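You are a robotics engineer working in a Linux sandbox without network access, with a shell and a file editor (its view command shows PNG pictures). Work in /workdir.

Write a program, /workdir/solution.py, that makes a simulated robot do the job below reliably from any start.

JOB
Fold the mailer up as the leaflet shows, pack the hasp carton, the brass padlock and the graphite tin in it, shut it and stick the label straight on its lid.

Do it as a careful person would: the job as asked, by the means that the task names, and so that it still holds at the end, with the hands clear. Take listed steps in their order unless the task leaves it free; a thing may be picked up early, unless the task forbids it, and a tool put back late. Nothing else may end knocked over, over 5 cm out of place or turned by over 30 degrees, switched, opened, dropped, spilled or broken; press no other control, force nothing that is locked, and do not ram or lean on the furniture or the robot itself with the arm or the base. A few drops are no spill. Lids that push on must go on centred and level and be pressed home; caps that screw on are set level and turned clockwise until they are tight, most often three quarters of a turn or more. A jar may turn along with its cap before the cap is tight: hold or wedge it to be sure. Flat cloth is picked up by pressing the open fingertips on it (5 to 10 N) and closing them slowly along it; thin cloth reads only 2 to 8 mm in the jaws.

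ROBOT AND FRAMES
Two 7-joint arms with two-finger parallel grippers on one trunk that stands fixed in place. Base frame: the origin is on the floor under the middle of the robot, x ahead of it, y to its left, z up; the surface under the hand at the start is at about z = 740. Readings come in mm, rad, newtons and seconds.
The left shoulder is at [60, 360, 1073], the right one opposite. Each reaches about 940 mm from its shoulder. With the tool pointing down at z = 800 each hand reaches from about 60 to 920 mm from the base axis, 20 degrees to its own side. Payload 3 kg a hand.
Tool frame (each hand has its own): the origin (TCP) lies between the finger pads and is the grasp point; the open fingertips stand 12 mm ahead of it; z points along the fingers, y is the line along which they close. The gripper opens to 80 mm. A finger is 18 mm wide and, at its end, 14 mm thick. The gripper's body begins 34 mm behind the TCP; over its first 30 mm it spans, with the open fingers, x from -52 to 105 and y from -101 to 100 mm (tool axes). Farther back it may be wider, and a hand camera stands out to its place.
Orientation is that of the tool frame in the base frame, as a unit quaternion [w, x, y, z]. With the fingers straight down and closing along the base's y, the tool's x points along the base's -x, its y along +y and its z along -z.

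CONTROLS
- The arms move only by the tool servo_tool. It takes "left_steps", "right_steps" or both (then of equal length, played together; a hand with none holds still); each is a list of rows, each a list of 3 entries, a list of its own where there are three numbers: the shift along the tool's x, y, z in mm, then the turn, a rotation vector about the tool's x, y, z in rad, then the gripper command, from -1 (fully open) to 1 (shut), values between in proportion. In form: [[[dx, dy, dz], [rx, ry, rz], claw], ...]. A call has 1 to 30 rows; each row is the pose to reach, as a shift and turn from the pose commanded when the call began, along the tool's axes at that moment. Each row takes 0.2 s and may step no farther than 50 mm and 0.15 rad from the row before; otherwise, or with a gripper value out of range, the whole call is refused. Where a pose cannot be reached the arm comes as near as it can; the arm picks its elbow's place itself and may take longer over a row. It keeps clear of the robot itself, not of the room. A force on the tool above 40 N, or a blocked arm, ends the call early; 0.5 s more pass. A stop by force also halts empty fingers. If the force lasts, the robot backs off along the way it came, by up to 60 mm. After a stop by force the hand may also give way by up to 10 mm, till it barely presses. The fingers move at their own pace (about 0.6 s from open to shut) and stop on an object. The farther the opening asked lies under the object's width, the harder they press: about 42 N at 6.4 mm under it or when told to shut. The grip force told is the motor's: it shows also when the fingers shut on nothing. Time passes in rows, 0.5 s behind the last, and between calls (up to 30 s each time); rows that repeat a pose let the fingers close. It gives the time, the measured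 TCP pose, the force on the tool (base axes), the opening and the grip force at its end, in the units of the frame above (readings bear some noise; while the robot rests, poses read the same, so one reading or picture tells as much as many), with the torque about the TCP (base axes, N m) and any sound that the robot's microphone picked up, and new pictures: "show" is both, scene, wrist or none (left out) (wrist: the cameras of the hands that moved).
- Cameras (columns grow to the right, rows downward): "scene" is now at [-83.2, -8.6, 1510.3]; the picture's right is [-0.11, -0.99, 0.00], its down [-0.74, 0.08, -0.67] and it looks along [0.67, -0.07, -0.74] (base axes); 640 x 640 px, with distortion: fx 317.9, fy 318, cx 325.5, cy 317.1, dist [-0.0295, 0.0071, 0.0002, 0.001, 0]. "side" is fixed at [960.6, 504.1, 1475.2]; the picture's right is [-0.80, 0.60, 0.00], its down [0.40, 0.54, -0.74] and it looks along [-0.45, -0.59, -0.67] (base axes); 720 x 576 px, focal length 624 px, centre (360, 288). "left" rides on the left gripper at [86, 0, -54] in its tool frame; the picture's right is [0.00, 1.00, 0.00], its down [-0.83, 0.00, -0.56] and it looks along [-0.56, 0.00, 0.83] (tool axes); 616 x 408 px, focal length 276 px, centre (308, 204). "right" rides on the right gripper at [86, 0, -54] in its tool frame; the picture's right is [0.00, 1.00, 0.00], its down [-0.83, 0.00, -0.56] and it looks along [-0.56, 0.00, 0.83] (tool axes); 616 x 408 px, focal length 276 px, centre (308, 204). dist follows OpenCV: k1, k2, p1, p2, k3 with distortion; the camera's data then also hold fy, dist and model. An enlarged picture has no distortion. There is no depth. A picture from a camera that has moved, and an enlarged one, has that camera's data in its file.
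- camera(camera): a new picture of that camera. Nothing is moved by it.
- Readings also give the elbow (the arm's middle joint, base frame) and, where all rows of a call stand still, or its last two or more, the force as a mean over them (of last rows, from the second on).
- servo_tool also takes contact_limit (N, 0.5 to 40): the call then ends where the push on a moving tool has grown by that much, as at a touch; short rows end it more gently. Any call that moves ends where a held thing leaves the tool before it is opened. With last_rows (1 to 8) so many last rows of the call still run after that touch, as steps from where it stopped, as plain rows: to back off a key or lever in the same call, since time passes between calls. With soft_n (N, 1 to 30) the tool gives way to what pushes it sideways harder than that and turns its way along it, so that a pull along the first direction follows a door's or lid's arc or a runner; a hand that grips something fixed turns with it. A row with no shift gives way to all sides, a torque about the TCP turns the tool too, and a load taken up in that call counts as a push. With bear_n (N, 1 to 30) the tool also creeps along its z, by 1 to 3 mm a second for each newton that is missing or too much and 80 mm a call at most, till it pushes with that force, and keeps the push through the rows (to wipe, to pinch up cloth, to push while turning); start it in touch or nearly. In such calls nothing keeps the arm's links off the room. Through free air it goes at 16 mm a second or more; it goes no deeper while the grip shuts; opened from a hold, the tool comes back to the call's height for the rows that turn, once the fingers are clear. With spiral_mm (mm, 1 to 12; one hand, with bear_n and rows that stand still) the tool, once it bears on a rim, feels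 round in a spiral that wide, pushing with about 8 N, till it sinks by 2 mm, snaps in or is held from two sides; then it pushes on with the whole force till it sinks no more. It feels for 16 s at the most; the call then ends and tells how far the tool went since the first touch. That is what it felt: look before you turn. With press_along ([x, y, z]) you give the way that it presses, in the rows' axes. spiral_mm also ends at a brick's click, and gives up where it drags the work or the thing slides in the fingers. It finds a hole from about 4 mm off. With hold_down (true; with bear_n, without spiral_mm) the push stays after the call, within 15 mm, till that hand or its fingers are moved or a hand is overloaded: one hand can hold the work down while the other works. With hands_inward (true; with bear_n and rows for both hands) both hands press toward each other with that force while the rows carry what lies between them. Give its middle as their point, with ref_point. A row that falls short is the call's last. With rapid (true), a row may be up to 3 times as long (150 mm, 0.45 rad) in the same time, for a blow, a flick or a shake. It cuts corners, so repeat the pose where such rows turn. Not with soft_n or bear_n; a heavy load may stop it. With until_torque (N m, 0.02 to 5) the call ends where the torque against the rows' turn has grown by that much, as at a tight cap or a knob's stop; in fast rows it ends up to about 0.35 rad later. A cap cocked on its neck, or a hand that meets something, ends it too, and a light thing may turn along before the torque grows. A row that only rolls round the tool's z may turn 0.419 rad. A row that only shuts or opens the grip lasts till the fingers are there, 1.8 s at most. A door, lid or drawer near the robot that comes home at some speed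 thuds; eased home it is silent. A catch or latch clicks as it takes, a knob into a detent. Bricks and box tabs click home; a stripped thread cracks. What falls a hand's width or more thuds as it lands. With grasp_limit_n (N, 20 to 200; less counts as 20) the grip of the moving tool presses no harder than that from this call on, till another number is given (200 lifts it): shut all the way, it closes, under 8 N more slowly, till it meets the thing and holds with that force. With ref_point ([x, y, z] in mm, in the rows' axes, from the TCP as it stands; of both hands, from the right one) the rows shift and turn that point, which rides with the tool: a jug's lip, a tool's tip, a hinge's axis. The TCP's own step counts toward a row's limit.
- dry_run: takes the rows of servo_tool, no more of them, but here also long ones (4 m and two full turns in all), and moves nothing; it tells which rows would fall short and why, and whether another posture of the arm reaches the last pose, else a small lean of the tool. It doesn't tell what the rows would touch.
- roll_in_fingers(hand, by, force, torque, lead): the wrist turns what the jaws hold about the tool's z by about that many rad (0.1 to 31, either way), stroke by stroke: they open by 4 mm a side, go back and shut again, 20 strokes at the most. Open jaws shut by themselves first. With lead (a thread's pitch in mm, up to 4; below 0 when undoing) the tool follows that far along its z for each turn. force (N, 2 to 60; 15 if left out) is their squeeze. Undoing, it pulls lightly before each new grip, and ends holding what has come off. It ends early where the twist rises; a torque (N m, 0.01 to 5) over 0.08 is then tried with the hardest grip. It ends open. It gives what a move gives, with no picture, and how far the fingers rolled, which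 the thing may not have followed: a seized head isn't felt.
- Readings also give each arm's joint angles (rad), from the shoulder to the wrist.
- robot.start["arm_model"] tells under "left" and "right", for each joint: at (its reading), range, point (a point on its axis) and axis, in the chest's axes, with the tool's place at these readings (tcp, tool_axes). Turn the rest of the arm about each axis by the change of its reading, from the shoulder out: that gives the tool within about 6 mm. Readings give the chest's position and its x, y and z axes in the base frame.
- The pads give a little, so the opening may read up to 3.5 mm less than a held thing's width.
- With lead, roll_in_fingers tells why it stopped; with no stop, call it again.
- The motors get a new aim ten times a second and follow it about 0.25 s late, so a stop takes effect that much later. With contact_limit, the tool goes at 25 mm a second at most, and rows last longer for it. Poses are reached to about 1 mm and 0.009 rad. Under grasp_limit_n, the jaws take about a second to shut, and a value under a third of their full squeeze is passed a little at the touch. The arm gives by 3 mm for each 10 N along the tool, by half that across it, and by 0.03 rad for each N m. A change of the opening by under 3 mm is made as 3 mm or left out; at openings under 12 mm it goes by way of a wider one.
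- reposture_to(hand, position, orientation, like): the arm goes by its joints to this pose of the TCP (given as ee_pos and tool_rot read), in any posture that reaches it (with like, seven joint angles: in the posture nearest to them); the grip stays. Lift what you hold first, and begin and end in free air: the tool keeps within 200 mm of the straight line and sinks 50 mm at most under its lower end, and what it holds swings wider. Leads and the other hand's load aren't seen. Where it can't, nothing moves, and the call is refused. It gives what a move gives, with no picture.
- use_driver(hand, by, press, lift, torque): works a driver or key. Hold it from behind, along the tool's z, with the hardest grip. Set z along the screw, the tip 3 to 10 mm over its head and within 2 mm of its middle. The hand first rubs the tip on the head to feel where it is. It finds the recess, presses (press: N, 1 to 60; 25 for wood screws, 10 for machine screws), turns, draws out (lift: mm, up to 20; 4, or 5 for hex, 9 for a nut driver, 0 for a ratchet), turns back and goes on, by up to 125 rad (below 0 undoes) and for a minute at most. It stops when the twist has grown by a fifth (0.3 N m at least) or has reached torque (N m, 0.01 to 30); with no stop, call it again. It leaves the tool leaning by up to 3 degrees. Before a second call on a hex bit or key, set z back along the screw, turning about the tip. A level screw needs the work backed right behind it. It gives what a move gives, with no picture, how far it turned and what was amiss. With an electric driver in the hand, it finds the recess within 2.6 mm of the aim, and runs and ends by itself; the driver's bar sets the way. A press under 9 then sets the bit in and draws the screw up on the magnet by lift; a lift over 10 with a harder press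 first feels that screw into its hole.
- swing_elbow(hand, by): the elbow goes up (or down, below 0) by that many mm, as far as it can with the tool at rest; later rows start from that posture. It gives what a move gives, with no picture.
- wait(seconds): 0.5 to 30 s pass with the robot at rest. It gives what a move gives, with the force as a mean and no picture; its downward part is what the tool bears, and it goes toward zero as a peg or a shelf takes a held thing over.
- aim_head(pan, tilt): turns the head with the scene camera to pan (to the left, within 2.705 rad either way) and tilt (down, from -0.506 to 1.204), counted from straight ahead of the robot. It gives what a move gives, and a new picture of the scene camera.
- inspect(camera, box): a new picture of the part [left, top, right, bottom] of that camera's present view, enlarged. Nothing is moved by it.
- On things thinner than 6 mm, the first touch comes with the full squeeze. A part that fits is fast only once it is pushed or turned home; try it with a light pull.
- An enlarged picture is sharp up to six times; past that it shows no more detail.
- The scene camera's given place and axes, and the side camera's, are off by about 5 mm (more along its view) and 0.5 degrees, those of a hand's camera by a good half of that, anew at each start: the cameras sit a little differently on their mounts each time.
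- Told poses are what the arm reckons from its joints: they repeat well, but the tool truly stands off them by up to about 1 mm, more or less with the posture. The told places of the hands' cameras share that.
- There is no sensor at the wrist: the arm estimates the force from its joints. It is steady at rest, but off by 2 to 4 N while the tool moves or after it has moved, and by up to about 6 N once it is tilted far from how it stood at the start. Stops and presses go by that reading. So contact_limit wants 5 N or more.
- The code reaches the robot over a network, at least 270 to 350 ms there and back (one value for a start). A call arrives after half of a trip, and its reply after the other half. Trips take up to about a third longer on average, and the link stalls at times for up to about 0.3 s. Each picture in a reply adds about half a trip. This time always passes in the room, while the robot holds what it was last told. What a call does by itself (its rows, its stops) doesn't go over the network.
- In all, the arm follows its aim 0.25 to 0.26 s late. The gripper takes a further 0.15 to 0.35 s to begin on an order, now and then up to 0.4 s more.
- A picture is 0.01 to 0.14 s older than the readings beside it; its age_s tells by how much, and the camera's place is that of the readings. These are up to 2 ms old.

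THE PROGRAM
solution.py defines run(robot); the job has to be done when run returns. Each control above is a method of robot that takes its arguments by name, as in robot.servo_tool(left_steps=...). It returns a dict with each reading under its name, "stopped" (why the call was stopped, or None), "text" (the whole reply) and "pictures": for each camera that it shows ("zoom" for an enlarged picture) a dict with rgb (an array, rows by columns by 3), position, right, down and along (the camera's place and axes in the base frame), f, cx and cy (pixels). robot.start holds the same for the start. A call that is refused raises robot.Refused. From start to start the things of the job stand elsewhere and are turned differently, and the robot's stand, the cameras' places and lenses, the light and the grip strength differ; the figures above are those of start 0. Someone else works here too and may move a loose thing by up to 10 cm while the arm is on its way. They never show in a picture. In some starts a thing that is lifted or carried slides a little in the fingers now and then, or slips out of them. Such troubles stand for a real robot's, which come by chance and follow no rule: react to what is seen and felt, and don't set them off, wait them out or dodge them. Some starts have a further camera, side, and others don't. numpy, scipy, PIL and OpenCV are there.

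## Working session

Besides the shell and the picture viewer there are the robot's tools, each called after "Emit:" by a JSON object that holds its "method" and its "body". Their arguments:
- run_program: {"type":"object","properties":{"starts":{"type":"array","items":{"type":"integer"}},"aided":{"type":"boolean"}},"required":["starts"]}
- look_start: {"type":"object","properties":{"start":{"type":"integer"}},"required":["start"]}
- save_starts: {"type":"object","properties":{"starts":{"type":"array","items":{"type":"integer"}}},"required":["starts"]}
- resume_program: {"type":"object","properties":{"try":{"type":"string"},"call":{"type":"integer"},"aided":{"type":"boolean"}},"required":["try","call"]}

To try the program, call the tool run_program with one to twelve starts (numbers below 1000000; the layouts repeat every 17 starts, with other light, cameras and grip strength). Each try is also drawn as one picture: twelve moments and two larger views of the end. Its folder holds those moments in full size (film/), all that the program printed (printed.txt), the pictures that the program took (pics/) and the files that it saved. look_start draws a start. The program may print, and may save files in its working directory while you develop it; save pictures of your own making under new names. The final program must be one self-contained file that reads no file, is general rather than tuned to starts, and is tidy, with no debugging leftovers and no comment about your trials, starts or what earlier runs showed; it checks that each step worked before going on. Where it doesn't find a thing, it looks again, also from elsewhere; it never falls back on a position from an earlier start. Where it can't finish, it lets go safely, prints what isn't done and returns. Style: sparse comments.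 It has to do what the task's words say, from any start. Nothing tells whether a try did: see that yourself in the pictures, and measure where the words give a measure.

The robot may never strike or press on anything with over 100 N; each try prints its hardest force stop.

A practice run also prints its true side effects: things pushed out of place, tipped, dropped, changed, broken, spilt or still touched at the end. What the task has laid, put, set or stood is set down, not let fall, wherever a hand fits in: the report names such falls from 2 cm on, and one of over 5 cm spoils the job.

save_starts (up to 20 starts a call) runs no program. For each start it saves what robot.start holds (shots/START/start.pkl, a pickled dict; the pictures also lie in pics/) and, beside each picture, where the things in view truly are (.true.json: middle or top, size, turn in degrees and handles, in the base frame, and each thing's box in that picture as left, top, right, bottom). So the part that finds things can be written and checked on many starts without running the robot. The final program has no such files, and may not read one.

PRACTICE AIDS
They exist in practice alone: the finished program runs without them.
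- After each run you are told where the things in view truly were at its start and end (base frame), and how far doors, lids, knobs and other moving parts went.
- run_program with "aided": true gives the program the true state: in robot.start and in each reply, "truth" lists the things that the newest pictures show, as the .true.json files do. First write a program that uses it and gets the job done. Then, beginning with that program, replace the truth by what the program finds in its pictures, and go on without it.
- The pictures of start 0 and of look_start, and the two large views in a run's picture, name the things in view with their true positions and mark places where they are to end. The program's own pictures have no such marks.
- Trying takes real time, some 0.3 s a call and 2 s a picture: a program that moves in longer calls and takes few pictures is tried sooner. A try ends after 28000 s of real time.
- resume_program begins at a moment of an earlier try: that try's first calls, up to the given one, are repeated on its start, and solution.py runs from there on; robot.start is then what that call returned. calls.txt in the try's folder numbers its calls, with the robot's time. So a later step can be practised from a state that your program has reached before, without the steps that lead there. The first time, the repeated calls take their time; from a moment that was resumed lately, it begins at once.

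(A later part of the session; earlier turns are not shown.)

```bash
cd /workdir && ./sm 074 230 3
```

```text
## runs/074_start34: == DONE t863 real 1453
== end [493.0, -81.0, 741.0] 0 0 LOW=90 LWT=88 RFE=90 RBE=90 RLW=89 ROW=90 RWT=90 RIW=89 label [  1. -10.  59.] -2 hasp  [ -3. -50.  11.] -90 brass [-8. 50. 11.] 0 graph [ 3. -2. 11.] 4
## runs/074_start36: == FAILED stick the label
the left hand does not hold the graphite tin
the graphite tin slipped from the fingers
the label is no longer where it was seen
the label is no longer where it was seen
the label is no longer where it was seen
the label is no longer where it was seen
the label is no longer where it was seen
== FAILED stick the label
== end [488.0, -81.0, 741.0] 0 0 LFE=90 LLW=89 LOW=90 LWT=88 LIW=91 RLW=89 ROW=90 RWT=88 label [  30. -388.   76.] 19 hasp  [ -2. -51.  11.] 89 brass [ 2. 51. 11.] 0 graph [ 6. -3. 11.] -58
## runs/074_start37: == DONE t875 real 1418
== end [504.0, -104.0, 741.0] 0 0 LOW=90 LWT=89 RFE=90 RBE=90 RLW=89 ROW=90 RWT=89 RIW=90 label [ -1. -20.  59.] 2 hasp  [  0. -48.  11.] 89 brass [-10.  47.  11.] 1 graph [ 1. -4. 11.] -11
## runs/074_start38: == DONE t886 real 1457
== end [504.0, -64.0, 741.0] 0 0 LOW=90 LWT=90 RFE=90 RBE=90 RLW=89 ROW=90 RWT=89 RIW=90 label [  0. -20.  59.] 1 hasp  [ -2. -48.  11.] 89 brass [-8. 46. 11.] 1 graph [ 0. -4. 11.] 0
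## runs/074_start40: == FAILED fold the left wing
the mailer is not to be seen as expected
the mailer is not to be seen as expected
the mailer is not to be seen as expected
the mailer is not to be seen as expected
the mailer is not to be seen as expected
the mailer is not to be seen as expected
the mailer is not to be seen as expected
the mailer is not to be seen as expected
the mailer is not to be seen as expected
== FAILED fold the left wing
== end [398.0, -387.0, 1.0] -1 0  label [ 127.3 -130.8   75. ] -10 hasp  [  -9.2  -46.2 -729. ] -75 brass [ -18.5   29.7 -729. ] -90 graph [ 81.9 233.5   8. ] -4
  fit[359] fit:804<look:811<approach:910 len 29 share 0.13 moved 30 0.2s err [ 79.1 222.8 740.5] 13.0  BAD
  fit[363] fit:804<look:815<approach:910 len 36 share 0.50 moved 44 0.2s err [-59.8 105.6 740.5] 41.4  BAD
  fit[372] fit:804<look:811<approach:910 len 6 share 0.04 moved 10 0.2s err [ 68.6 234.8 740.5] 2.8  BAD
## runs/074_start41: == FAILED find the flat mailer
the table is not in view
the table is not in view
the table is not in view
the table is not in view
the table is not in view
== FAILED find the flat mailer
== end [540.0, -132.0, 741.0] -10 0  label [ 101.6 -230.9   76. ] -18 hasp  [-41.6 333.8  17. ] -15 brass [ 24.4 311.   17. ] 66 graph [-109.7  357.4   17. ] -18
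## runs/074_start43: == DONE t1007 real 1839
== end [490.0, -133.0, 741.0] -1 0 LOW=90 LWT=88 RFE=90 RBE=90 RLW=89 ROW=90 RWT=90 RIW=90 label [  0.3 -16.   59. ] -2 hasp  [ -2.1 -52.   11. ] -88 brass [-8.8 46.9 11. ] 1 graph [ 2. -1. 11.] -2
## runs/074_start44: == FAILED pack the graphite tin
the graphite tin is not in the mailer
the graphite tin was not found
the graphite tin was not found
the graphite tin was not found
the graphite tin was not found
== FAILED pack the graphite tin
== end [501.0, -92.0, 741.0] 2 0 TF=51 LBE=90 LOW=90 LWT=90 ROW=90 RWT=88 label [  51.3 -365.    76. ] 21 hasp  [  1.4 -47.1  11. ] 89 brass [-5.4 46.2 11. ] 1 graph [32.9 23.9 23. ] -25
## runs/074_start45: == DONE t883 real 1492
the mailer slipped in the fingers
== end [489.0, -112.0, 741.0] 0 0 LOW=90 LWT=89 RFE=90 RBE=90 RLW=89 ROW=90 RWT=90 RIW=90 label [  1. -21.  59.] 2 hasp  [ -1. -47.  11.] -90 brass [-10.  48.  11.] 0 graph [ 4. -2. 11.] -7
  fit[149] fit:804<look_in_hand:828<tip:951 len 541 share 0.45 moved 30 0.2s err [-0.8  1.6 15.2] -1.8 tilt 22/12 FW=88/83 LBE=89/82 LOW=22/6 BAD
## runs/074_start46: == DONE t867 real 1436
stopped in row 5 (left hand): the force on the tool passed its limit at 40 N (the readings are from after the stop); the commanded pose is now the measured one
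== end [470.0, -113.0, 741.0] -1 0 LFE=90 LLW=89 LOW=90 LWT=89 RLW=89 ROW=90 RWT=90 RIW=89 label [  0.4 -21.   59. ] 1 hasp  [  0.9 -50.   11. ] -90 brass [ 7.2 47.1 11. ] 0 graph [ 2.1 -4.  11. ] 7
## runs/074_start47: == DONE t980 real 1641
stopped in row 14 (left hand): the force on the tool passed its limit at 40 N (the readings are from after the stop); the commanded pose is now the measured one
the graphite tin slipped from the fingers
== end [488.0, -6.0, 741.0] -1 0 LFE=90 LLW=89 LOW=90 LWT=88 RLW=89 ROW=90 RWT=89 RIW=90 label [ -1.7 -20.   59. ] 0 hasp  [ -1.2 -48.   11. ] 89 brass [-8.8 46.9 11. ] 1 graph [ 3.1 -4.9 11. ] -31
## runs/074_start49: == DONE t918 real 1529
== end [480.0, -71.0, 741.0] 1 0 LLW=89 LOW=90 LWT=89 RFE=90 RLW=89 ROW=90 RWT=89 RIW=90 label [ -1.3 -20.   59. ] 1 hasp  [  2.2 -48.   11. ] -90 brass [ 2.8 48.  11. ] -1 graph [ 2.9 -3.1 11. ] -13
```

```bash
cd /workdir; sed -n '/== 12/,/FAILED/p' runs/074_start40/log.txt | cut -c1-220 | head -60; ls runs/074_start41/pics
```

```text
== 12 pack the graphite tin call 337 t620 real 1025
  good[338] tin scene [698.5 142.1] err [-0.3  2.5] 96 true ([696.0, 142.0, 757.0], 0)
  .[339] t624 repo swing:252<ready:881 F 2 2 w 44.8 50.5 
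  .[340] t626 serv pack:1233 F 1 1 w 63.7 50.5 | [479.0, -152.0, 741.0] 1 0 L=-28 TF=52 LBE=90 LOW=90 LWT=88 LIW=91
  good[341] tin left [697.2 142.1] err [-0.2  1.2] 96 true ([696.0, 142.0, 757.0], 0)
  fit[343] fit:804<look:811<pack:1239 len 1632 share 0.97 moved 2 0.2s err [ 0.3 -0.9  0.5] -0.2 
  .[344] t629 serv pack:1240 F 1 1 w 63.7 50.5 | [479.0, -152.0, 741.0] 1 0 L=-28 LFE=90 LBE=90 LOW=90 LWT=88 LIW=91
  .[345] t632 serv pack:1241 F 1 1 w 63.7 50.5 | [479.0, -152.0, 741.0] 1 0 LFE=90 LBE=90 LOW=90 LWT=88 LIW=91 RWT=89
  .[346] t634 serv pack:1243 F 1 1 w 42.4 50.5 | [479.0, -152.0, 741.0] 1 0 LFE=90 LBE=90 LOW=90 LWT=88 LIW=91 RWT=89
  .[347] t641 serv pack:1246 F 3 0 w 42.4 50.5 | [357.0, -385.0, 741.0] 4 0 BW=89 L=-63 TF=52 LFE=90 LBE=90 LLW=-15 LOW=90 LWT=88 LIW=91
  .[348] t642 serv pack:1249 F 2 0 w 42.4 50.5 | [357.0, -386.0, 741.0] 4 0 BW=89 L=-77 TF=52 LFE=90 LBE=90 LLW=-17 LOW=90 LWT=88 LIW=91
  .[349] t644 serv pack:1250 F 2 0 w 49.4 50.5 | [356.0, -386.0, 742.0] 4 0 BW=89 L=-77 TF=52 LFE=90 LBE=90 LLW=-18 LOW=90 LWT=88 LIW=91
  ![350] t646 serv pack:1251 F 2 1 w 49.4 50.5 heard: thud | [395.0, -388.0, 1.0] -1 0 
  good[351] tin left [ 481.7 -154.7] err [-0.1 -2.3] 96 true ([484.0, -155.0, 748.0], 0)
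  good[351] tin left [ 485.6 -154.5] err [-0.6  1.5] 96 true ([484.0, -155.0, 748.0], 0)
  .[352] t649 serv ready:875<park:884 F 2 1 w 49.4 50.5 
  .[353] t652 repo swing:252<ready:881 F 1 1 w 49.4 50.5 
== 13 fold the left wing call 353 t652 real 1060
  .[354] t656 repo swing:252<ready:881 F 2 1 w 49.4 50.5 
  .[355] t658 repo swing:252<ready:881 F 2 1 w 49.4 50.5 
  .[356] t661 serv approach:909<fold_wing:1268 F 0 2 w 60.5 50.5 | [398.0, -387.0, 1.0] -1 0 
  fit[359] fit:804<look:811<approach:910 len 29 share 0.13 moved 30 0.2s err [ 79.1 222.8 740.5] 13.0  BAD
  fit[363] fit:804<look:815<approach:910 len 36 share 0.50 moved 44 0.2s err [-59.8 105.6 740.5] 41.4  BAD
  .[364] t667 serv withdraw:894<clear_hands:900 F 1 1 w 60.5 50.5 | [398.0, -387.0, 1.0] -1 0 
  .[365] t669 serv ready:875<park:884 F 1 1 w 60.5 50.5 
  .[366] t673 repo swing:252<ready:881 F 1 1 w 60.5 50.5 
  .[367] t675 serv withdraw:894<clear_hands:900 F 1 2 w 60.5 50.5 | [398.0, -387.0, 1.0] -1 0 
  .[368] t677 serv ready:875<park:884 F 2 1 w 60.5 50.5 
  .[369] t679 repo swing:252<ready:881 F 1 2 w 60.5 50.5 
  fit[372] fit:804<look:811<approach:910 len 6 share 0.04 moved 10 0.2s err [ 68.6 234.8 740.5] 2.8  BAD
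  fit[376] fit:804<look:815<approach:910 len 14 share 0.61 moved 14 0.2s err [-82.5 135.5 740.5] 51.4  BAD
the mailer is not to be seen as expected
  fit[379] fit:804<look:811 len 6 share 0.04 moved 11 0.2s err [ 68.4 234.5 740.5] 2.8  BAD
  fit[383] fit:804<look:815 len 14 share 0.67 moved 14 0.2s err [-82.3 135.5 740.5] 51.3  BAD
  fit[386] fit:804<look:811 len 6 share 0.04 moved 19 0.2s err [ 65.8 223.8 740.5] 3.4  BAD
  fit[390] fit:804<look:815 len 12 share 0.52 moved 14 0.2s err [-82.6 135.5 740.5] 51.4  BAD
the mailer is not to be seen as expected
  .[391] t695 repo swing:252<ready:881 F 1 1 w 60.5 50.5 
  .[392] t697 repo swing:252<ready:881 F 1 2 w 60.5 50.5 
  .[393] t699 serv approach:909<fold_wing:1268 F 1 1 w 60.5 50.5 | [398.0, -387.0, 1.0] -1 0 
  fit[396] fit:804<look:811<approach:910 len 30 share 0.13 moved 32 0.3s err [ 77.7 221.6 740.5] 13.1  BAD
  fit[400] fit:804<look:815<approach:910 len 41 share 0.54 moved 46 0.2s err [-59.5 104.5 740.5] 41.3  BAD
  .[401] t705 serv withdraw:894<clear_hands:900 F 1 2 w 60.5 50.5 | [398.0, -387.0, 1.0] -1 0 
  .[402] t707 serv ready:875<park:884 F 2 1 w 60.5 50.5 
  .[403] t712 repo swing:252<ready:881 F 1 1 w 60.5 50.5 
  .[404] t714 serv withdraw:894<clear_hands:900 F 1 3 w 60.5 50.5 | [398.0, -387.0, 1.0] -1 0 
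  .[405] t715 serv ready:875<park:884 F 1 2 w 60.5 50.5 
  .[406] t717 repo swing:252<ready:881 F 1 2 w 60.5 50.5 
  fit[409] fit:804<look:811<approach:910 len 12 share 0.08 moved 43 0.2s err [ 61.8 202.4 740.5] 5.4  BAD
  fit[413] fit:804<look:815<approach:910 len 16 share 0.76 moved 14 0.2s err [-82.6 135.5 740.5] 51.3  BAD
the mailer is not to be seen as expected
  fit[416] fit:804<look:811 len 8 share 0.05 moved 42 0.2s err [ 61.6 202.8 740.5] 5.4  BAD
  fit[420] fit:804<look:815 len 14 share 0.56 moved 15 0.2s err [-82.9 136.1 740.5] 51.4  BAD
  fit[423] fit:804<look:811 len 8 share 0.05 moved 41 0.2s err [ 62.2 203.2 740.5] 5.3  BAD
  fit[427] fit:804<look:815 len 16 share 0.84 moved 14 0.2s err [-82.6 135.5 740.5] 51.2  BAD
the mailer is not to be seen as expected
  .[428] t734 repo swing:252<ready:881 F 2 2 w 60.5 50.5 
  .[429] t735 repo swing:252<ready:881 F 2 2 w 60.5 50.5 
  .[430] t738 serv approach:909<fold_wing:1268 F 0 2 w 60.5 50.5 | [398.0, -387.0, 1.0] -1 0 
  fit[433] fit:804<look:811<approach:910 len 30 share 0.13 moved 31 0.2s err [ 77.9 222.  740.5] 13.1  BAD
000_left.json
000_left.png
000_right.json
000_right.png
000_scene.json
000_scene.png
000_side.json
000_side.png
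001_scene.json
001_scene.png
009_zoom.json
009_zoom.png
010_scene.json
010_scene.png
011_zoom.json
011_zoom.png
012_scene.json
012_scene.png
013_zoom.json
013_zoom.png
014_scene.json
014_scene.png
015_zoom.json
015_zoom.png
016_scene.json
016_scene.png
017_zoom.json
017_zoom.png
```

View /workdir/runs/074_start41/film.png

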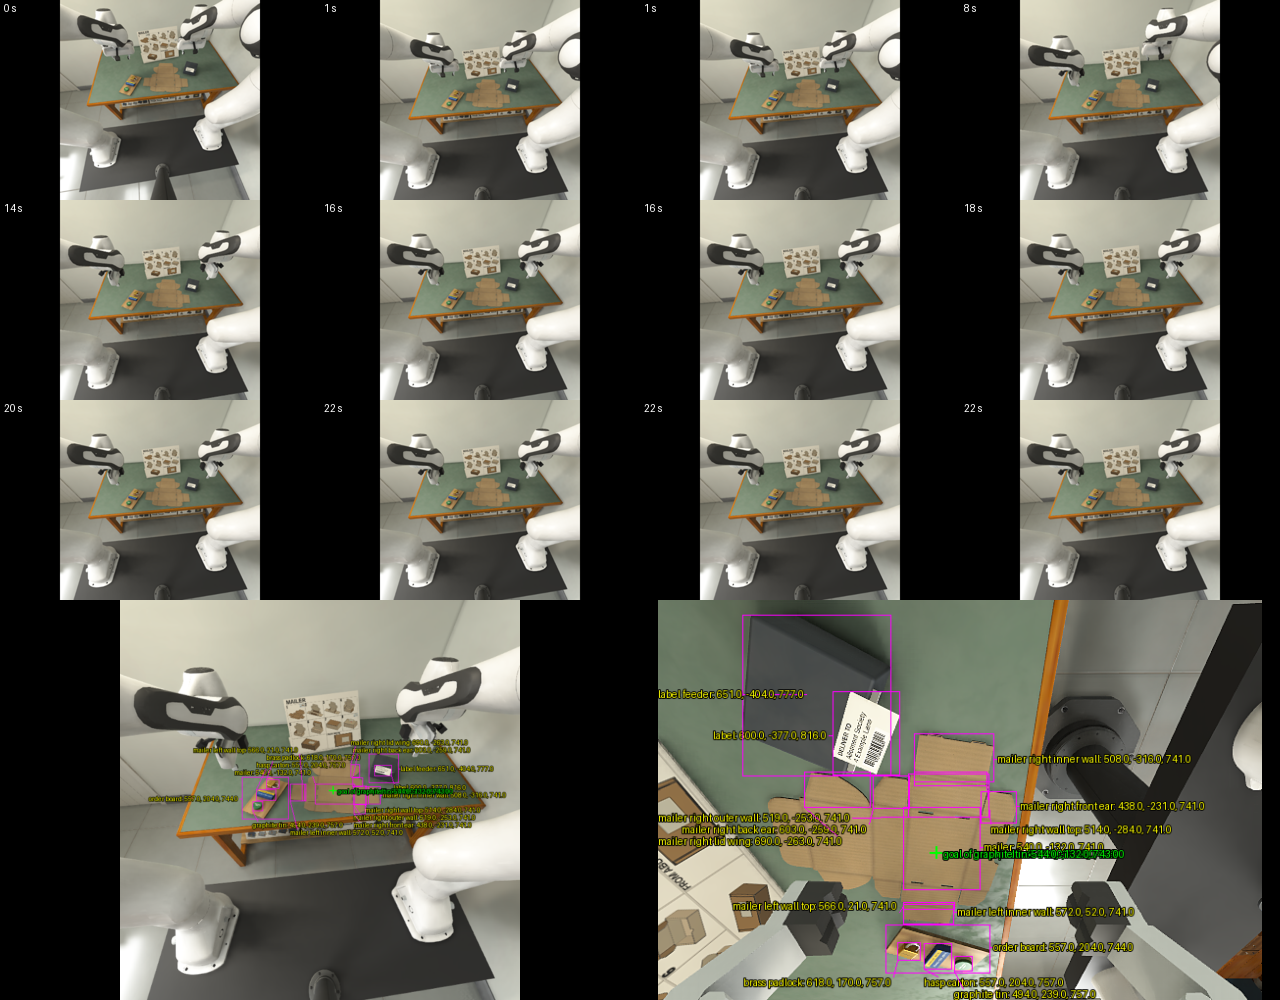

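View /workdir/runs/074_start40/film.png

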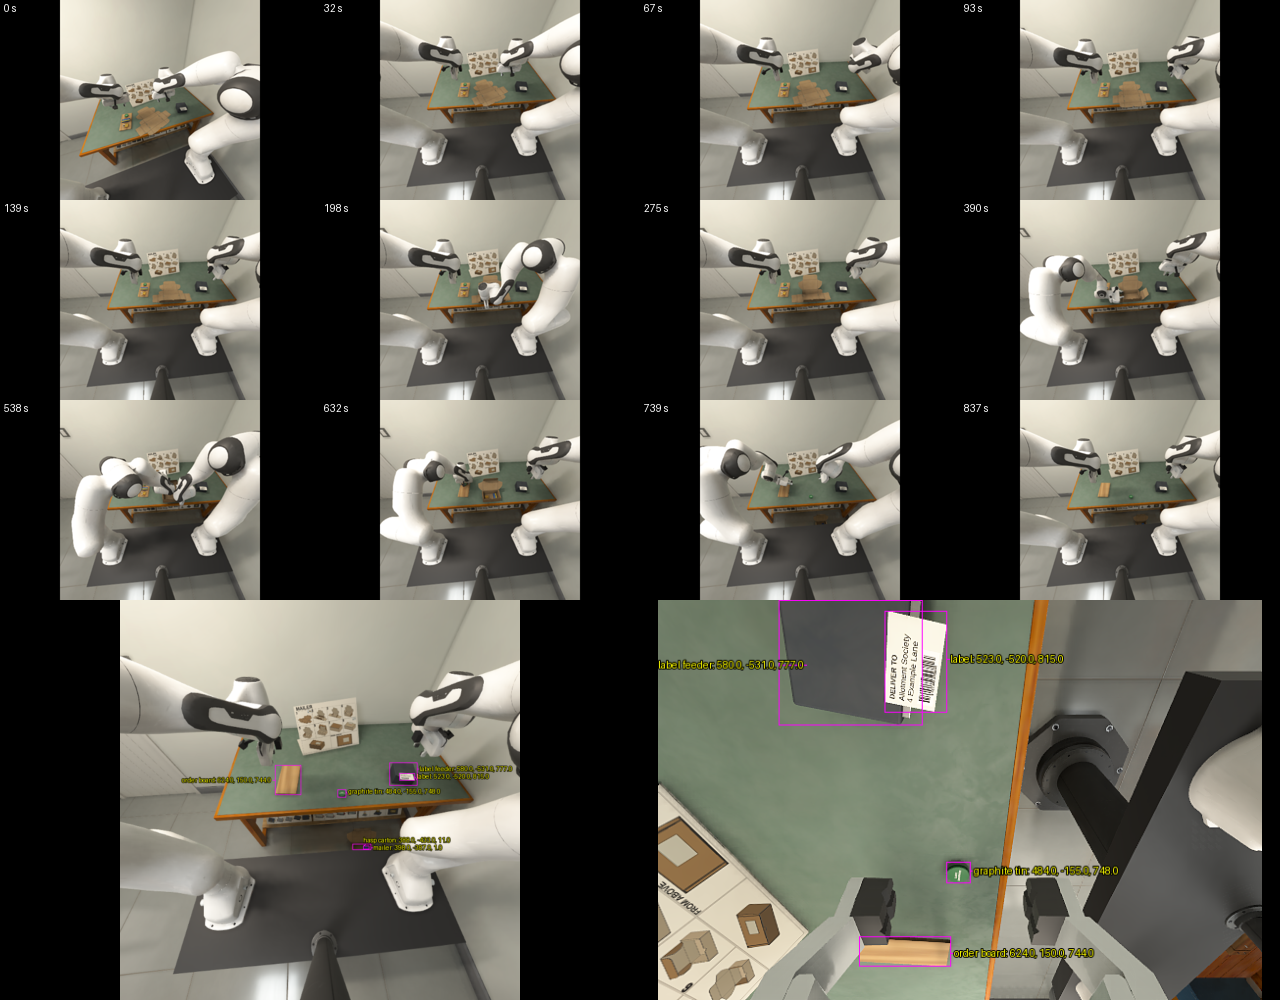

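```bash
cd /workdir && ls runs/074_start40/pics | tail -150 | grep png | tr '\n' ' ' | cut -c1-600; sed -n 335,352p runs/074_start40/calls.txt | cut -c1-200; cat fake.py | head -80; cat model.py | head -80
```

```text
473_zoom.png 474_zoom.png 475_zoom.png 476_zoom.png 477_zoom.png 481_zoom.png 482_zoom.png 483_zoom.png 485_zoom.png 486_zoom.png 487_zoom.png 488_zoom.png 495_zoom.png 496_zoom.png 497_zoom.png 498_zoom.png 499_zoom.png 500_zoom.png 501_zoom.png 502_zoom.png 503_zoom.png 504_zoom.png 505_zoom.png 506_zoom.png 507_zoom.png 508_zoom.png 509_zoom.png 510_zoom.png 511_zoom.png 512_zoom.png 513_zoom.png 514_zoom.png 515_zoom.png 519_zoom.png 520_zoom.png 521_zoom.png 522_zoom.png 524_zoom.png 525_zoom.png 526_zoom.png 533_zoom.png 534_zoom.png 535_zoom.png 536_zoom.png 537_zoom.png 538_zoom.png 53
335 613.8 s inspect
336 616.4 s servo_tool
337 619.9 s reposture_to
338 620.2 s inspect
339 623.5 s reposture_to
340 626.1 s servo_tool
341 626.4 s inspect
342 626.9 s inspect
343 627.4 s inspect
344 629.2 s servo_tool
345 632.1 s servo_tool
346 634.5 s servo_tool
347 640.7 s servo_tool
348 642.4 s servo_tool
349 644.2 s servo_tool
350 645.8 s servo_tool
351 646.1 s inspect
352 648.7 s servo_tool
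import sys,pickle,inspect,collections; sys.path.insert(0,'/workdir')
import final as fi, lib0, model
from final import *
EDGE=[347,391,332,343,389,332,401,382,336,341,445,390,285,382,341,339,419]
DE=[-11,-7,4,-7,-1,0,-14,3,0,-2,-3,-5,3,2,-3,0,15]
WALL={13:-670,1:-700,9:-830,12:-830,6:-900,14:-900}
class Robot:
    class Refused(Exception): pass
LOG=collections.defaultdict(lambda:collections.defaultdict(lambda:(1e9,None)))
def site():
    st=[f for f in inspect.stack(0) if f.filename.endswith('final.py') and f.function not in('<lambda>','set_gap','move')]
    return ' < '.join(f'{f.function}:{f.lineno}' for f in st[:3])
HP={}
def handpts(g):
    g=round(g/4)*4
    if g not in HP:
        B=model.hand(g); B['wrist']=np.array([(-50,50),(-50,50),(-290,-190)],float)
        HP[g]=(B,np.concatenate([np.stack(np.meshgrid(*[np.linspace(a,c,int((c-a)/14)+2) for a,c in b]),-1).reshape(-1,3) for b in B.values()]))
    return HP[g]
class FArms(Arms):
    def setup(s,job,i,T):
        s.job,s.i=job,i; s.q={h:np.array(s.robot.start[NAME[h]+'_joint angles']) for h in SIDES}; s.t=0; s.w={}
        L=Frame.flat(T['label']['centre'],T['label']['yaw']+90); s.feeder=L.moved(58.8*X)
        s.board=Frame.flat(T['hasp carton']['centre'],T['hasp carton']['yaw']-3)
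    def note(s,k,n,v):
        if v<LOG[k][n][0]: LOG[k][n]=(v,s.i)
        s.worst[n]=min(s.worst.get(n,(1e9,)),(round(v,2),k))
    def wait(s,t): s.t+=t
    def width(s,h): return 12
    def force(s,h): return np.zeros(3)
    def pose(s,h): return s.aim[h] if hasattr(s,'aim') else Arms.pose(s,h)
    def check(s,k,moving):
        j=s.job; F=j.box.rolled(j.holder.roll) if j.holder else j.box
        if not hasattr(s,'key') or s.key!=(str(j.shape),str(F.origin),str(F.axes)):
            s.key=(str(j.shape),str(F.origin),str(F.axes))
            P=[]
            for c,_ in panels(j.shape):
                c=(c[:len(c)//2]+c[len(c)//2:])/2; e=np.array(between(np.r_[c,c[:1]],8)); P+=[e,(e+c.mean(0))/2,(3*e+c.mean(0))/4]
            s.P=F.point(np.concatenate(P))
        W={h:s.aim[h].p+handpts(s.aim[h].gap)[1]@s.aim[h].R.T for h in SIDES}
        for h in moving:
            p,R,g=s.aim[h]; w=W[h]; B=handpts(g)[0]
            s.note(k,'feeder',model.sdf(np.array([(-59,59),(-60,60),(0,75.)]),s.feeder.local(w)).min())
            s.note(k,'board',model.sdf(np.array([(-60,60),(-115,115),(0,25.)]),s.board.local(w)).min())
            m=w[:,0]>s.job.edge
            if m.any(): s.note(k,'table',w[m,2].min()-740)
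            s.note(k,'wall',w[:,1].min()-WALL.get(s.i,-1000))
            if p[2]<1030:
                q=(s.P-p)@R; s.note(k,'box',min(model.sdf(b,q).min() for b in B.values()))
            if norm(p-s.aim[-h].p)<400:
                q=(W[-h]-p)@R; s.note(k,'hands',min(model.sdf(b,q).min() for b in B.values()))
    def move(s,ways,step=35,swivel=8,carrying=False,**o):
        plan={h:s.rows(h,w,step,swivel) for h,w in ways.items()}; n=max(map(len,plan.values())); k=site(); s.t+=n*.2+.9
        s.clicks+=1
        for i in range(n):
            for h,r in plan.items():
                new=r[min(i,len(r)-1)]; s.aim[h]=new
                if i%2==(n-1)%2:
                    s.q[h],m=s.chains[h].solve(new,s.q[h],22); s.note(k,'reach',m)
            if i%2==(n-1)%2 and COLL: s.check(k,plan)
        return True
    def swing(s,h,way):
        s.q[h]=s.chains[h].posture(way)[1]; s.aim[h]=way[0]._replace(gap=s.aim[h].gap); s.t+=3
        s.note(site(),'reach',s.chains[h].solve(way[0],s.q[h],22)[1])
class FV:
    def __init__(s,a): s.a=a
    def plan(s,frame,z,half,step):
        a=np.arange(-half,half+step/2,step); P=frame.point(np.stack(np.broadcast_arrays(a[:,None],a,0),-1)); eye=np.array([-83,0,1510.]); bad=np.zeros(P.shape[:2],bool)
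        for h in(0,.3,.6,1):
            Q=P+(eye-P)*h*74/770; bad|=(np.abs(s.a.feeder.local(Q)[...,:2])<60).all(-1)
        bad|=(np.abs(s.a.board.local(P)[...,:2])<(60,115)).all(-1)|(P[...,0]>s.a.job.box.origin[0]+390)
        return np.float32(bad)[...,None]*[1,1,1]
class FJob(Job):
    def __init__(s,i):
        r=Robot(); r.start=pickle.load(open(f'/workdir/shots/{i}/start.pkl','rb')); Job.__init__(s,r); s.T=T=lib0.truths(i)
        s.arms=FArms(r); s.arms.setup(s,i,T); s.arms.worst={}; s.edge=EDGE[i]+DE[i]; s.i=i
    def survey(s):
        s.box=Frame.flat(s.T['mailer']['centre'],s.T['mailer']['yaw']+90); s.clear_hands(); s.room=Room(FV(s.arms),s.box,s.edge); s.box0=s.box
    def look(s): s.shape.update(s.outcomes[0]); s.outcomes=[{}]; s.arms.t+=1.5; return s.box
    def look_in_hand(s,b=None): s.look(); return s.box.rolled(s.holder.roll)
import numpy as np, cv2, pickle
from lib0 import *
def sym(p): return np.array(list(p)+[(a,-b) for a,b in p[::-1]],float)
EAR=np.array([(0,3.3),(48,3.8),(52,8),(52,41.3),(27.5,55),(0,56.3)])
WING=np.array([(0,2.3),(7.5,3.6),(16,7.2),(24.5,14),(32.7,24),(41,35),(49,48),(49,85),(0,101.5)])
TUCK=sym([(0,77.5),(32,77.5),(42,73.5),(49,64.5),(51,54)])
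FLAT=dict(FW=0,BW=0,L=0,TF=0,**{s+n:0 for s in 'LR' for n in('FE','BE','OW','WT','IW','LW')})
def panels(A):
    """name -> origin, axes (out, along, inner normal as columns), outline"""
    A={**FLAT,**A}; P={}; X,Y,Z=np.eye(3)
    def add(n,o,out,al,nr,poly):
        t=np.radians(A[n]); a=out*np.cos(t)+nr*np.sin(t); c=nr*np.cos(t)-out*np.sin(t)
        P[n]=(o,np.c_[a,al,c],np.array(poly,float)); return o,a,al,c
    O=np.array([0,0,1.5]); P['B']=(O,np.eye(3),sym([(-56.5,93.3),(56.5,93.3)]))
    f=add('FW',O-56.5*X,-X,Y,Z,sym([(0,90),(58.3,90),(58.3,11),(52,9),(47.5,2)]))
    k=add('BW',O+56.5*X,X,Y,Z,sym([(0,90),(57.9,90)]))
    l=add('L',k[0]+57.9*k[1],k[1],Y,k[3],sym([(0,82),(109.4,82)]))
    add('TF',l[0]+109.4*l[1],l[1],Y,l[3],TUCK)
    for S,s in(('L',1),('R',-1)):
        add(S+'FE',f[0]+90*s*Y,s*Y,f[1],f[3],EAR); add(S+'BE',k[0]+90*s*Y,s*Y,k[1],k[3],EAR)
        add(S+'LW',l[0]+82*s*Y,s*Y,l[1],l[3],WING)
        w=add(S+'OW',O+93.3*s*Y,s*Y,X,Z,sym([(0,56.8),(7,58.2),(57.9,58.2)]))
        w=add(S+'WT',w[0]+57.9*w[1],w[1],X,w[3],sym([(0,54),(7,54)]))
        add(S+'IW',w[0]+7*w[1],w[1],X,w[3],sym([(0,54),(56.6,51)]))
    return P
_c={}
def pts(poly):
    k=poly.tobytes()
    if k not in _c:
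        o=[a+(b-a)*t for a,b in zip(poly,np.roll(poly,-1,0)) for t in np.arange(0,1,2/max(2,np.linalg.norm(b-a)))]
        lo,hi=poly.min(0),poly.max(0); c=poly.astype(np.float32)
        o+=[(x,y) for x in np.arange(lo[0],hi[0],3) for y in np.arange(lo[1],hi[1],3) if cv2.pointPolygonTest(c,(float(x),float(y)),False)>0]
        _c[k]=np.array(o)
    return _c[k]
def hand(g):
    h=g/2; B={}
    for n,s in(('+',1),('-',-1)):
        y=lambda a,b:sorted((s*(h+a),s*(h+b)))
        B['tip'+n]=[(-8.7,8.7),y(0,13.3),(-5.5,12)]
        B['strut'+n]=[(-9,9),y(4,19),(-14,-5.5)]; B['strut2'+n]=[(-10.5,10.5),y(6,25),(-34,-14)]
    B['body']=[(-21,21),(-101,101),(-70,-34)]; B['body2']=[(-31,31),(-98,98),(-100,-70)]
    B['dark']=[(-52,-20),(-22,22),(-81,-44)]; B['cam']=[(77,111),(-13,13),(-80,-49)]; B['stalk']=[(30,80),(-6,6),(-105,-62)]
    B['link7']=[(-44,44),(-44,44),(-190,-107)]
    return {n:np.array(v,float) for n,v in B.items()}
def sdf(box,q):
    d=np.abs(q-box.mean(1))-(box[:,1]-box[:,0])/2
    return np.linalg.norm(np.maximum(d,0),axis=-1)+np.minimum(d.max(-1),0)
def boxpts(b):
    g=np.stack(np.meshgrid(*[np.linspace(a,c,int((c-a)/6)+2) for a,c in b]),-1).reshape(-1,3); return g[sdf(b,g)>-1e-6]
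def check(A,hands,lim=6,edge=-1e9):
    """hands: list of (p,R,gap) in the mailer frame; returns pairs nearer than lim"""
    out=[]; P=panels(A); W={n:o+pts(poly)@M[:,:2].T for n,(o,M,poly) in P.items()}
    for i,(p,R,g) in enumerate(hands):
        H=hand(g)
        for n,w in W.items():
            q=(w-p)@R
            for m,b in H.items():
                d=sdf(b,q).min()-1.5
                if d<lim: out.append((d,f'h{i}.{m}-{n}'))
        for m,b in H.items():
            w=boxpts(b)@R.T+p; k=w[:,0]>edge-3
            if k.any() and w[k,2].min()<lim: out.append((w[k,2].min(),f'h{i}.{m}-table'))
    if len(hands)==2:
        (p,R,g),(p2,R2,g2)=hands
        out.append(min((sdf(b2,(boxpts(b)@R.T+p-p2)@R2).min(),f'HH {m}-{m2}') for m,b in hand(g).items() for m2,b2 in hand(g2).items()))
    return ' '.join(f'{n}:{d:.0f}' for d,n in sorted(out))
def draw(A,hands,views=((180,5),(90,5),(215,35),(180,89)),S=420,sc=0.85):
    faces=[]
    for n,(o,M,poly) in panels(A).items(): faces.append((o+poly@M[:,:2].T,(110,160,205)))
    for i,(p,R,g) in enumerate(hands):
        for m,b in hand(g).items():
            for ax in range(3):
                for e in(0,1):
                    q=np.zeros((4,3)); q[:,ax]=b[ax,e]; q[:,(ax+1)%3]=b[(ax+1)%3,[0,1,1,0]]; q[:,(ax+2)%3]=b[(ax+2)%3,[0,0,1,1]]
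                    faces.append((q@R.T+p,((220,170,150),(150,210,160))[i]))
    ims=[]
    for az,el in views:
        a,e=np.radians([az,el]); d=np.array([np.cos(a)*np.cos(e),np.sin(a)*np.cos(e),np.sin(e)]); r=np.array([-np.sin(a),np.cos(a),0]); u=np.cross(d,r)
        im=np.full((S,S,3),255,np.uint8)
        for q,c in sorted(faces,key=lambda f:(f[0]@d).mean()):
```

```bash
cd /workdir && sed -n '/== 12/,/FAILED/p' runs/074_start44/log.txt | cut -c1-220 | head -24; echo; sed -n '/== 12/,/== 13/p' runs/074_start36/log.txt | cut -c1-200 | head -70;  echo; sed -n '/== 16/,/FAILED/p' runs/074_start36/log.txt | cut -c1-200 | head -12
```

```text
== 12 pack the graphite tin call 329 t619 real 1071
  good[330] tin scene [750.5 219.5] err [-1.5 -0. ] 110 true ([750.0, 218.0, 757.0], 0)
  .[331] t623 repo swing:252<ready:881 F 2 1 w 44.6 49.9 
  .[332] t626 serv pack:1233 F 1 2 w 63.5 49.9 | [523.0, -63.0, 741.0] -1 0 L=-29 TF=51 LBE=90 LOW=90 LWT=90 LIW=90
  good[333] tin left [752.2 218.7] err [-1.4  1.9] 110 true ([750.0, 218.0, 757.0], 0)
  fit[335] fit:804<look:811<pack:1239 len 1554 share 0.96 moved 6 0.2s err [-0.4  0.4  0.5] -0.2 
  .[336] t629 serv pack:1240 F 1 3 w 63.5 49.9 | [523.0, -63.0, 741.0] -1 0 L=-29 LFE=90 LBE=90 LOW=90 LWT=90 LIW=90
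  .[337] t632 serv pack:1241 F 1 3 w 63.5 49.9 | [523.0, -63.0, 741.0] -1 0 L=-29 LFE=90 LBE=90 LOW=90 LWT=90 LIW=90
  .[338] t634 serv pack:1243 F 2 2 w 42.5 49.9 | [523.0, -63.0, 741.0] -1 0 L=-29 LFE=90 LBE=90 LOW=90 LWT=90 LIW=90
  .[339] t640 serv pack:1246 F 3 1 w 42.5 49.9 | [495.0, -95.0, 741.0] 3 0 FW=90 BW=89 L=-38 LFE=90 LBE=90 LOW=90 LWT=90 LIW=90 RBE=90
  .[340] t642 serv pack:1249 F 7 1 w 42.5 49.9 | [495.0, -95.0, 744.0] 3 3 FW=90 BW=88 L=-47 LFE=90 LBE=90 LOW=90 LWT=90 LIW=90 RBE=90 RIW=91
  .[341] t645 serv pack:1250 F 1 1 w 48.7 49.9 | [496.0, -95.0, 745.0] 3 4 FW=90 BW=88 L=-41 LFE=90 LBE=90 LOW=90 LWT=90 LIW=90 RBE=90 RIW=91
  .[342] t647 serv pack:1251 F 2 1 w 48.7 49.9 | [501.0, -92.0, 741.0] 2 0 BW=89 L=-29 TF=51 LBE=90 LOW=90 LWT=90 LIW=90 RWT=88
  good[343] tin left None  true ([533.0, -67.0, 763.0], 41)
  .[344] t650 serv ready:875<park:884 F 1 3 w 48.7 49.9 
  .[345] t653 repo swing:252<ready:881 F 2 2 w 48.7 49.9 
the graphite tin is not in the mailer
  fit[348] fit:804<look:811 len 1589 share 0.96 moved 42 0.2s err [-0.5  0.3  0.5] -0.2 RWT=95/88
  good[349] tin scene None  true ([533.0, -67.0, 763.0], 41)
  .[350] t658 serv search_good:1207<pack:1225 F 1 2 w 59.5 49.9 | [501.0, -92.0, 741.0] 2 0 TF=51 RFE=90 RBE=90 ROW=90 RWT=88 RIW=91
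  good[351] tin left None  true ([533.0, -67.0, 763.0], 41)
  .[352] t660 serv ready:875<park:884 F 1 1 w 59.5 49.9 
  .[353] t662 repo swing:252<ready:881 F 2 1 w 59.5 49.9 
  good[354] tin scene None  true ([533.0, -67.0, 763.0], 41)

== 12 pack the graphite tin call 337 t626 real 1127
  good[338] tin scene [524.7 247.9] err [ 1.6 -3.5] -80 true ([521.0, 247.0, 757.0], 0)
  .[339] t630 repo swing:252<ready:881 F 3 2 w 44.9 49.8 
  .[340] t632 serv pack:1233 F 1 2 w 63.8 49.8 | [499.0, -77.0, 741.0] 0 0 L=-28 LFE=90 LBE=90 LOW=90 LWT=88 LIW=91
  good[341] tin left [523.7 246.7] err [ 0.2 -2.7] -80 true ([521.0, 247.0, 757.0], 0)
  fit[343] fit:804<look:811<pack:1239 len 1528 share 0.97 moved 0 0.2s err [ 0.5 -1.1  0.5] 0.0 
  .[344] t635 serv pack:1240 F 2 2 w 63.8 49.8 | [499.0, -77.0, 741.0] 0 0 BW=90 LFE=90 LBE=90 LOW=90 LWT=88 LIW=91
  .[345] t638 serv pack:1241 F 1 2 w 63.8 49.8 | [499.0, -77.0, 741.0] 0 0 BW=90 LFE=90 LBE=90 LOW=90 LWT=88 LIW=91
  .[346] t640 serv pack:1243 F 1 2 w 0.0 49.8 | [499.0, -77.0, 741.0] 0 0 BW=90 LFE=90 LBE=90 LOW=90 LWT=88 LIW=91
the left hand does not hold the graphite tin
  .[347] t642 serv withdraw:894<clear_hands:900 F 2 2 w 0.0 49.8 | [499.0, -77.0, 741.0] 0 0 L=-28 LFE=90 LBE=90 LOW=90 LWT=88 LIW=91
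  .[348] t644 serv ready:875<park:884 F 2 1 w 0.0 49.8 
  .[349] t647 repo swing:252<ready:881 F 1 1 w 0.0 49.8 
  fit[352] fit:804<look:811 len 1948 share 0.99 moved 0 0.2s err [ 0.4 -1.   0.5] -0.0 
  good[353] tin scene [613.5 248.1] err [ 1.6 -3.3] -81 true ([610.0, 247.0, 757.0], 0)
  .[354] t652 repo swing:252<ready:881 F 1 2 w 0.0 49.8 
  .[355] t654 serv pack:1233 F 2 2 w 63.6 49.8 | [499.0, -77.0, 741.0] 0 0 L=-28 LFE=90 LBE=90 LOW=90 LWT=88 LIW=91
  good[356] tin left [612.5 246.3] err [-0.3 -2.6] -81 true ([610.0, 247.0, 757.0], 0)
  fit[358] fit:804<look:811<pack:1239 len 1539 share 0.99 moved 0 0.2s err [ 0.5 -1.   0.5] -0.0 
  .[359] t657 serv pack:1240 F 1 2 w 63.6 49.8 | [499.0, -77.0, 741.0] 0 0 L=-28 LFE=90 LBE=90 LOW=90 LWT=88 LIW=91
  .[360] t660 serv pack:1241 F 1 1 w 63.6 49.8 | [499.0, -77.0, 741.0] 0 0 BW=90 LFE=90 LBE=90 LOW=90 LWT=88 LIW=91
  .[361] t662 serv pack:1243 F 1 2 w 42.6 49.8 | [499.0, -77.0, 741.0] 0 0 BW=90 LFE=90 LBE=90 LOW=90 LWT=88 LIW=91
  ![362] t666 serv pack:1246 F 2 2 w 0.0 49.8 stopped in row 15 (left hand): the held thing left the tool; the commanded pose is now the | [499.0, -77.0, 741.0] 0 0 FW=91 BW=90 L=-28 TF=52 LFE=90 LBE=
the graphite tin slipped from the fingers
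  .[363] t668 serv withdraw:894<clear_hands:900 F 2 2 w 0.0 49.8 | [499.0, -77.0, 741.0] 0 0 FW=91 BW=90 L=-28 TF=52 LFE=90 LBE=90 LOW=90 LWT=88 LIW=91
  .[364] t670 serv ready:875<park:884 F 3 1 w 0.0 49.8 
  .[365] t673 repo swing:252<ready:881 F 1 1 w 0.0 49.8 
  fit[368] fit:804<look:811 len 1911 share 0.98 moved 0 0.2s err [ 0.5 -0.9  0.5] -0.0 
  good[369] tin scene [494.2  86.1] err [-4.4  2. ] -35 true ([499.0, 87.0, 748.0], 0)
  good[369] tin scene [501.   86.8] err [ 1.5 -1.3] -35 true ([499.0, 87.0, 748.0], 0)
  .[370] t676 repo swing:252<ready:881 F 1 2 w 0.0 49.8 
  .[371] t680 serv approach:909<hold:934 F 1 2 w 0.0 49.8 | [499.0, -77.0, 741.0] 0 0 FW=91 BW=90 L=-28 LWT=88 RFE=90 RBE=90 ROW=90 RWT=88 RIW=91
  fit[374] fit:804<look:811<approach:910 len 1397 share 1.00 moved 1 0.3s err [ 0.3 -0.5  0.5] -0.2 
  .[375] t684 serv hold:935<slide:974 F 1 1 w 0.0 49.8 | [499.0, -77.0, 741.0] 0 0 FW=91 BW=90 L=-28 LFE=90 RFE=90 RBE=90 ROW=90 RWT=88 RIW=91
  .[376] t686 serv hold:937<slide:974 F 1 1 w 0.0 2.7 | [500.0, -77.0, 742.0] 0 0 FW=91 BW=90 L=-28 LFE=90 RFE=90 RBE=90 ROW=90 RWT=88 RIW=91
  .[377] t689 serv hold:940<slide:974 F 1 2 w 0.0 2.7 | [491.0, -158.0, 741.0] 0 0 FW=90 BW=90 L=-28 LFE=90 RFE=90 RBE=90 ROW=90 RWT=88 RIW=91
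  fit[380] fit:804<look:811<hold:942 len 1052 share 1.00 moved 0 0.2s err [-0.6 -0.3 -0.5] -0.0 
  .[381] t694 serv let_go:968<slide:975 F 1 1 w 0.0 49.8 | [491.0, -158.0, 741.0] 0 0 FW=90 BW=90 LFE=90 LIW=91 RFE=90 RBE=90 ROW=90 RWT=88 RIW=91
  .[382] t696 serv withdraw:894<let_go:969 F 1 2 w 0.0 49.8 | [491.0, -158.0, 741.0] 0 0 FW=90 BW=90 L=-28 TF=52 RFE=90 RBE=90 ROW=90 RWT=88 RIW=91
  .[383] t698 serv ready:875<park:884 F 1 2 w 0.0 49.8 
  fit[386] fit:804<look:811<slide:976 len 1807 share 0.96 moved 1 0.2s err [-0.1 -0.4  0.5] 0.1 
  .[387] t702 serv ready:875<pack:1229 F 3 3 w 64.0 49.8 
  .[388] t705 repo swing:252<ready:881 F 1 2 w 64.0 49.8 
  .[389] t707 serv pack:1233 F 3 1 w 64.0 49.8 | [491.0, -158.0, 741.0] 0 0 FW=90 BW=90 L=-28 LFE=90 LBE=90 LOW=90 LWT=88 LIW=91
  good[390] tin left [496.1  86.7] err [-2.5  1.4] -35 true ([499.0, 87.0, 748.0], 0)
  good[390] tin left [500.8  86.8] err [ 1.3 -1.1] -35 true ([499.0, 87.0, 748.0], 0)
  fit[393] fit:804<look:811<pack:1239 len 1873 share 0.96 moved 0 0.3s err [-0.2 -0.3  0.5] 0.0 
  .[394] t711 serv pack:1240 F 2 2 w 64.0 49.8 | [491.0, -158.0, 741.0] 0 0 FW=90 BW=90 L=-28 LFE=90 LBE=90 LOW=90 LWT=88 LIW=91
  .[395] t714 serv pack:1241 F 2 2 w 64.0 49.8 | [491.0, -158.0, 741.0] 0 0 FW=90 BW=90 L=-28 LFE=90 LBE=90 LOW=90 LWT=88 LIW=91
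  .[396] t716 serv pack:1243 F 2 2 w 42.8 49.8 | [491.0, -158.0, 741.0] 0 0 FW=90 BW=90 L=-28 LFE=90 LBE=90 LOW=90 LWT=88 LIW=91
  .[397] t720 serv pack:1246 F 3 1 w 42.8 49.8 | [491.0, -158.0, 741.0] 0 0 FW=90 BW=90 L=-28 LWT=88 LIW=91 RFE=90 RBE=90 ROW=90 RWT=88 RIW=91
  .[398] t722 serv pack:1249 F 3 1 w 42.8 49.8 | [491.0, -158.0, 741.0] 0 0 FW=90 BW=90 LBE=90 LOW=90 LIW=91 RFE=90 RBE=90 ROW=90 RWT=88 RIW=91
  .[399] t724 serv pack:1250 F 2 1 w 48.9 49.8 | [491.0, -158.0, 741.0] 0 0 FW=90 BW=90 LBE=90 LOW=90 LIW=91 RFE=90 RBE=90 ROW=90 RWT=88 RIW=91
  .[400] t726 serv pack:1251 F 1 1 w 48.9 49.8 | [491.0, -158.0, 741.0] 0 0 FW=90 BW=90 L=-28 TF=52 LWT=88 LIW=91 RWT=88 RIW=91
  good[401] tin left [ 495.6 -162.3] err [ 0.3 -0.6] -35 true ([495.0, -162.0, 751.0], 0)
  .[402] t729 serv ready:875<park:884 F 2 1 w 48.9 49.8 
  .[403] t733 repo swing:252<ready:881 F 1 1 w 48.9 49.8 
== 13 fold the left wing call 403 t733 real 1260

== 16 stick the label call 487 t893 real 1519
  fit[490] fit:804<look:811<stick_label:1379 len 1780 share 1.00 moved 0 0.3s err [-0.  -0.1  0.5] 0.0 
  label[491] scene [ 770.8 -189.4] err [330.  182.1] 60.5
  .[492] t899 repo swing:252<ready:881 F 1 2 w 39.9 50.0 
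  .[493] t902 serv take_label:1341<stick_label:1380 F 2 2 w 39.9 31.9 | [488.0, -81.0, 741.0] 0 0 BW=91 L=91 LWT=88 RBE=90 RLW=89 ROW=90 RWT=88 RIW=92
  label[494] right None 
the label is no longer where it was seen
  .[495] t905 serv withdraw:894<clear_hands:900 F 1 1 w 39.9 31.9 | [488.0, -81.0, 741.0] 0 0 BW=91 LFE=90 LBE=90 LLW=89 LOW=90 LWT=88 LIW=91 RWT=88
  .[496] t908 serv ready:875<park:884 F 1 1 w 39.9 31.9 
  .[497] t910 repo swing:252<ready:881 F 1 1 w 39.9 31.9 
  fit[500] fit:804<look:811 len 1779 share 1.00 moved 0 0.2s err [-0.   0.1  0.5] 0.0 
  fit[503] fit:804<look:811<stick_label:1379 len 1780 share 1.00 moved 0 0.2s err [-0.   0.1  0.5] 0.0 
```

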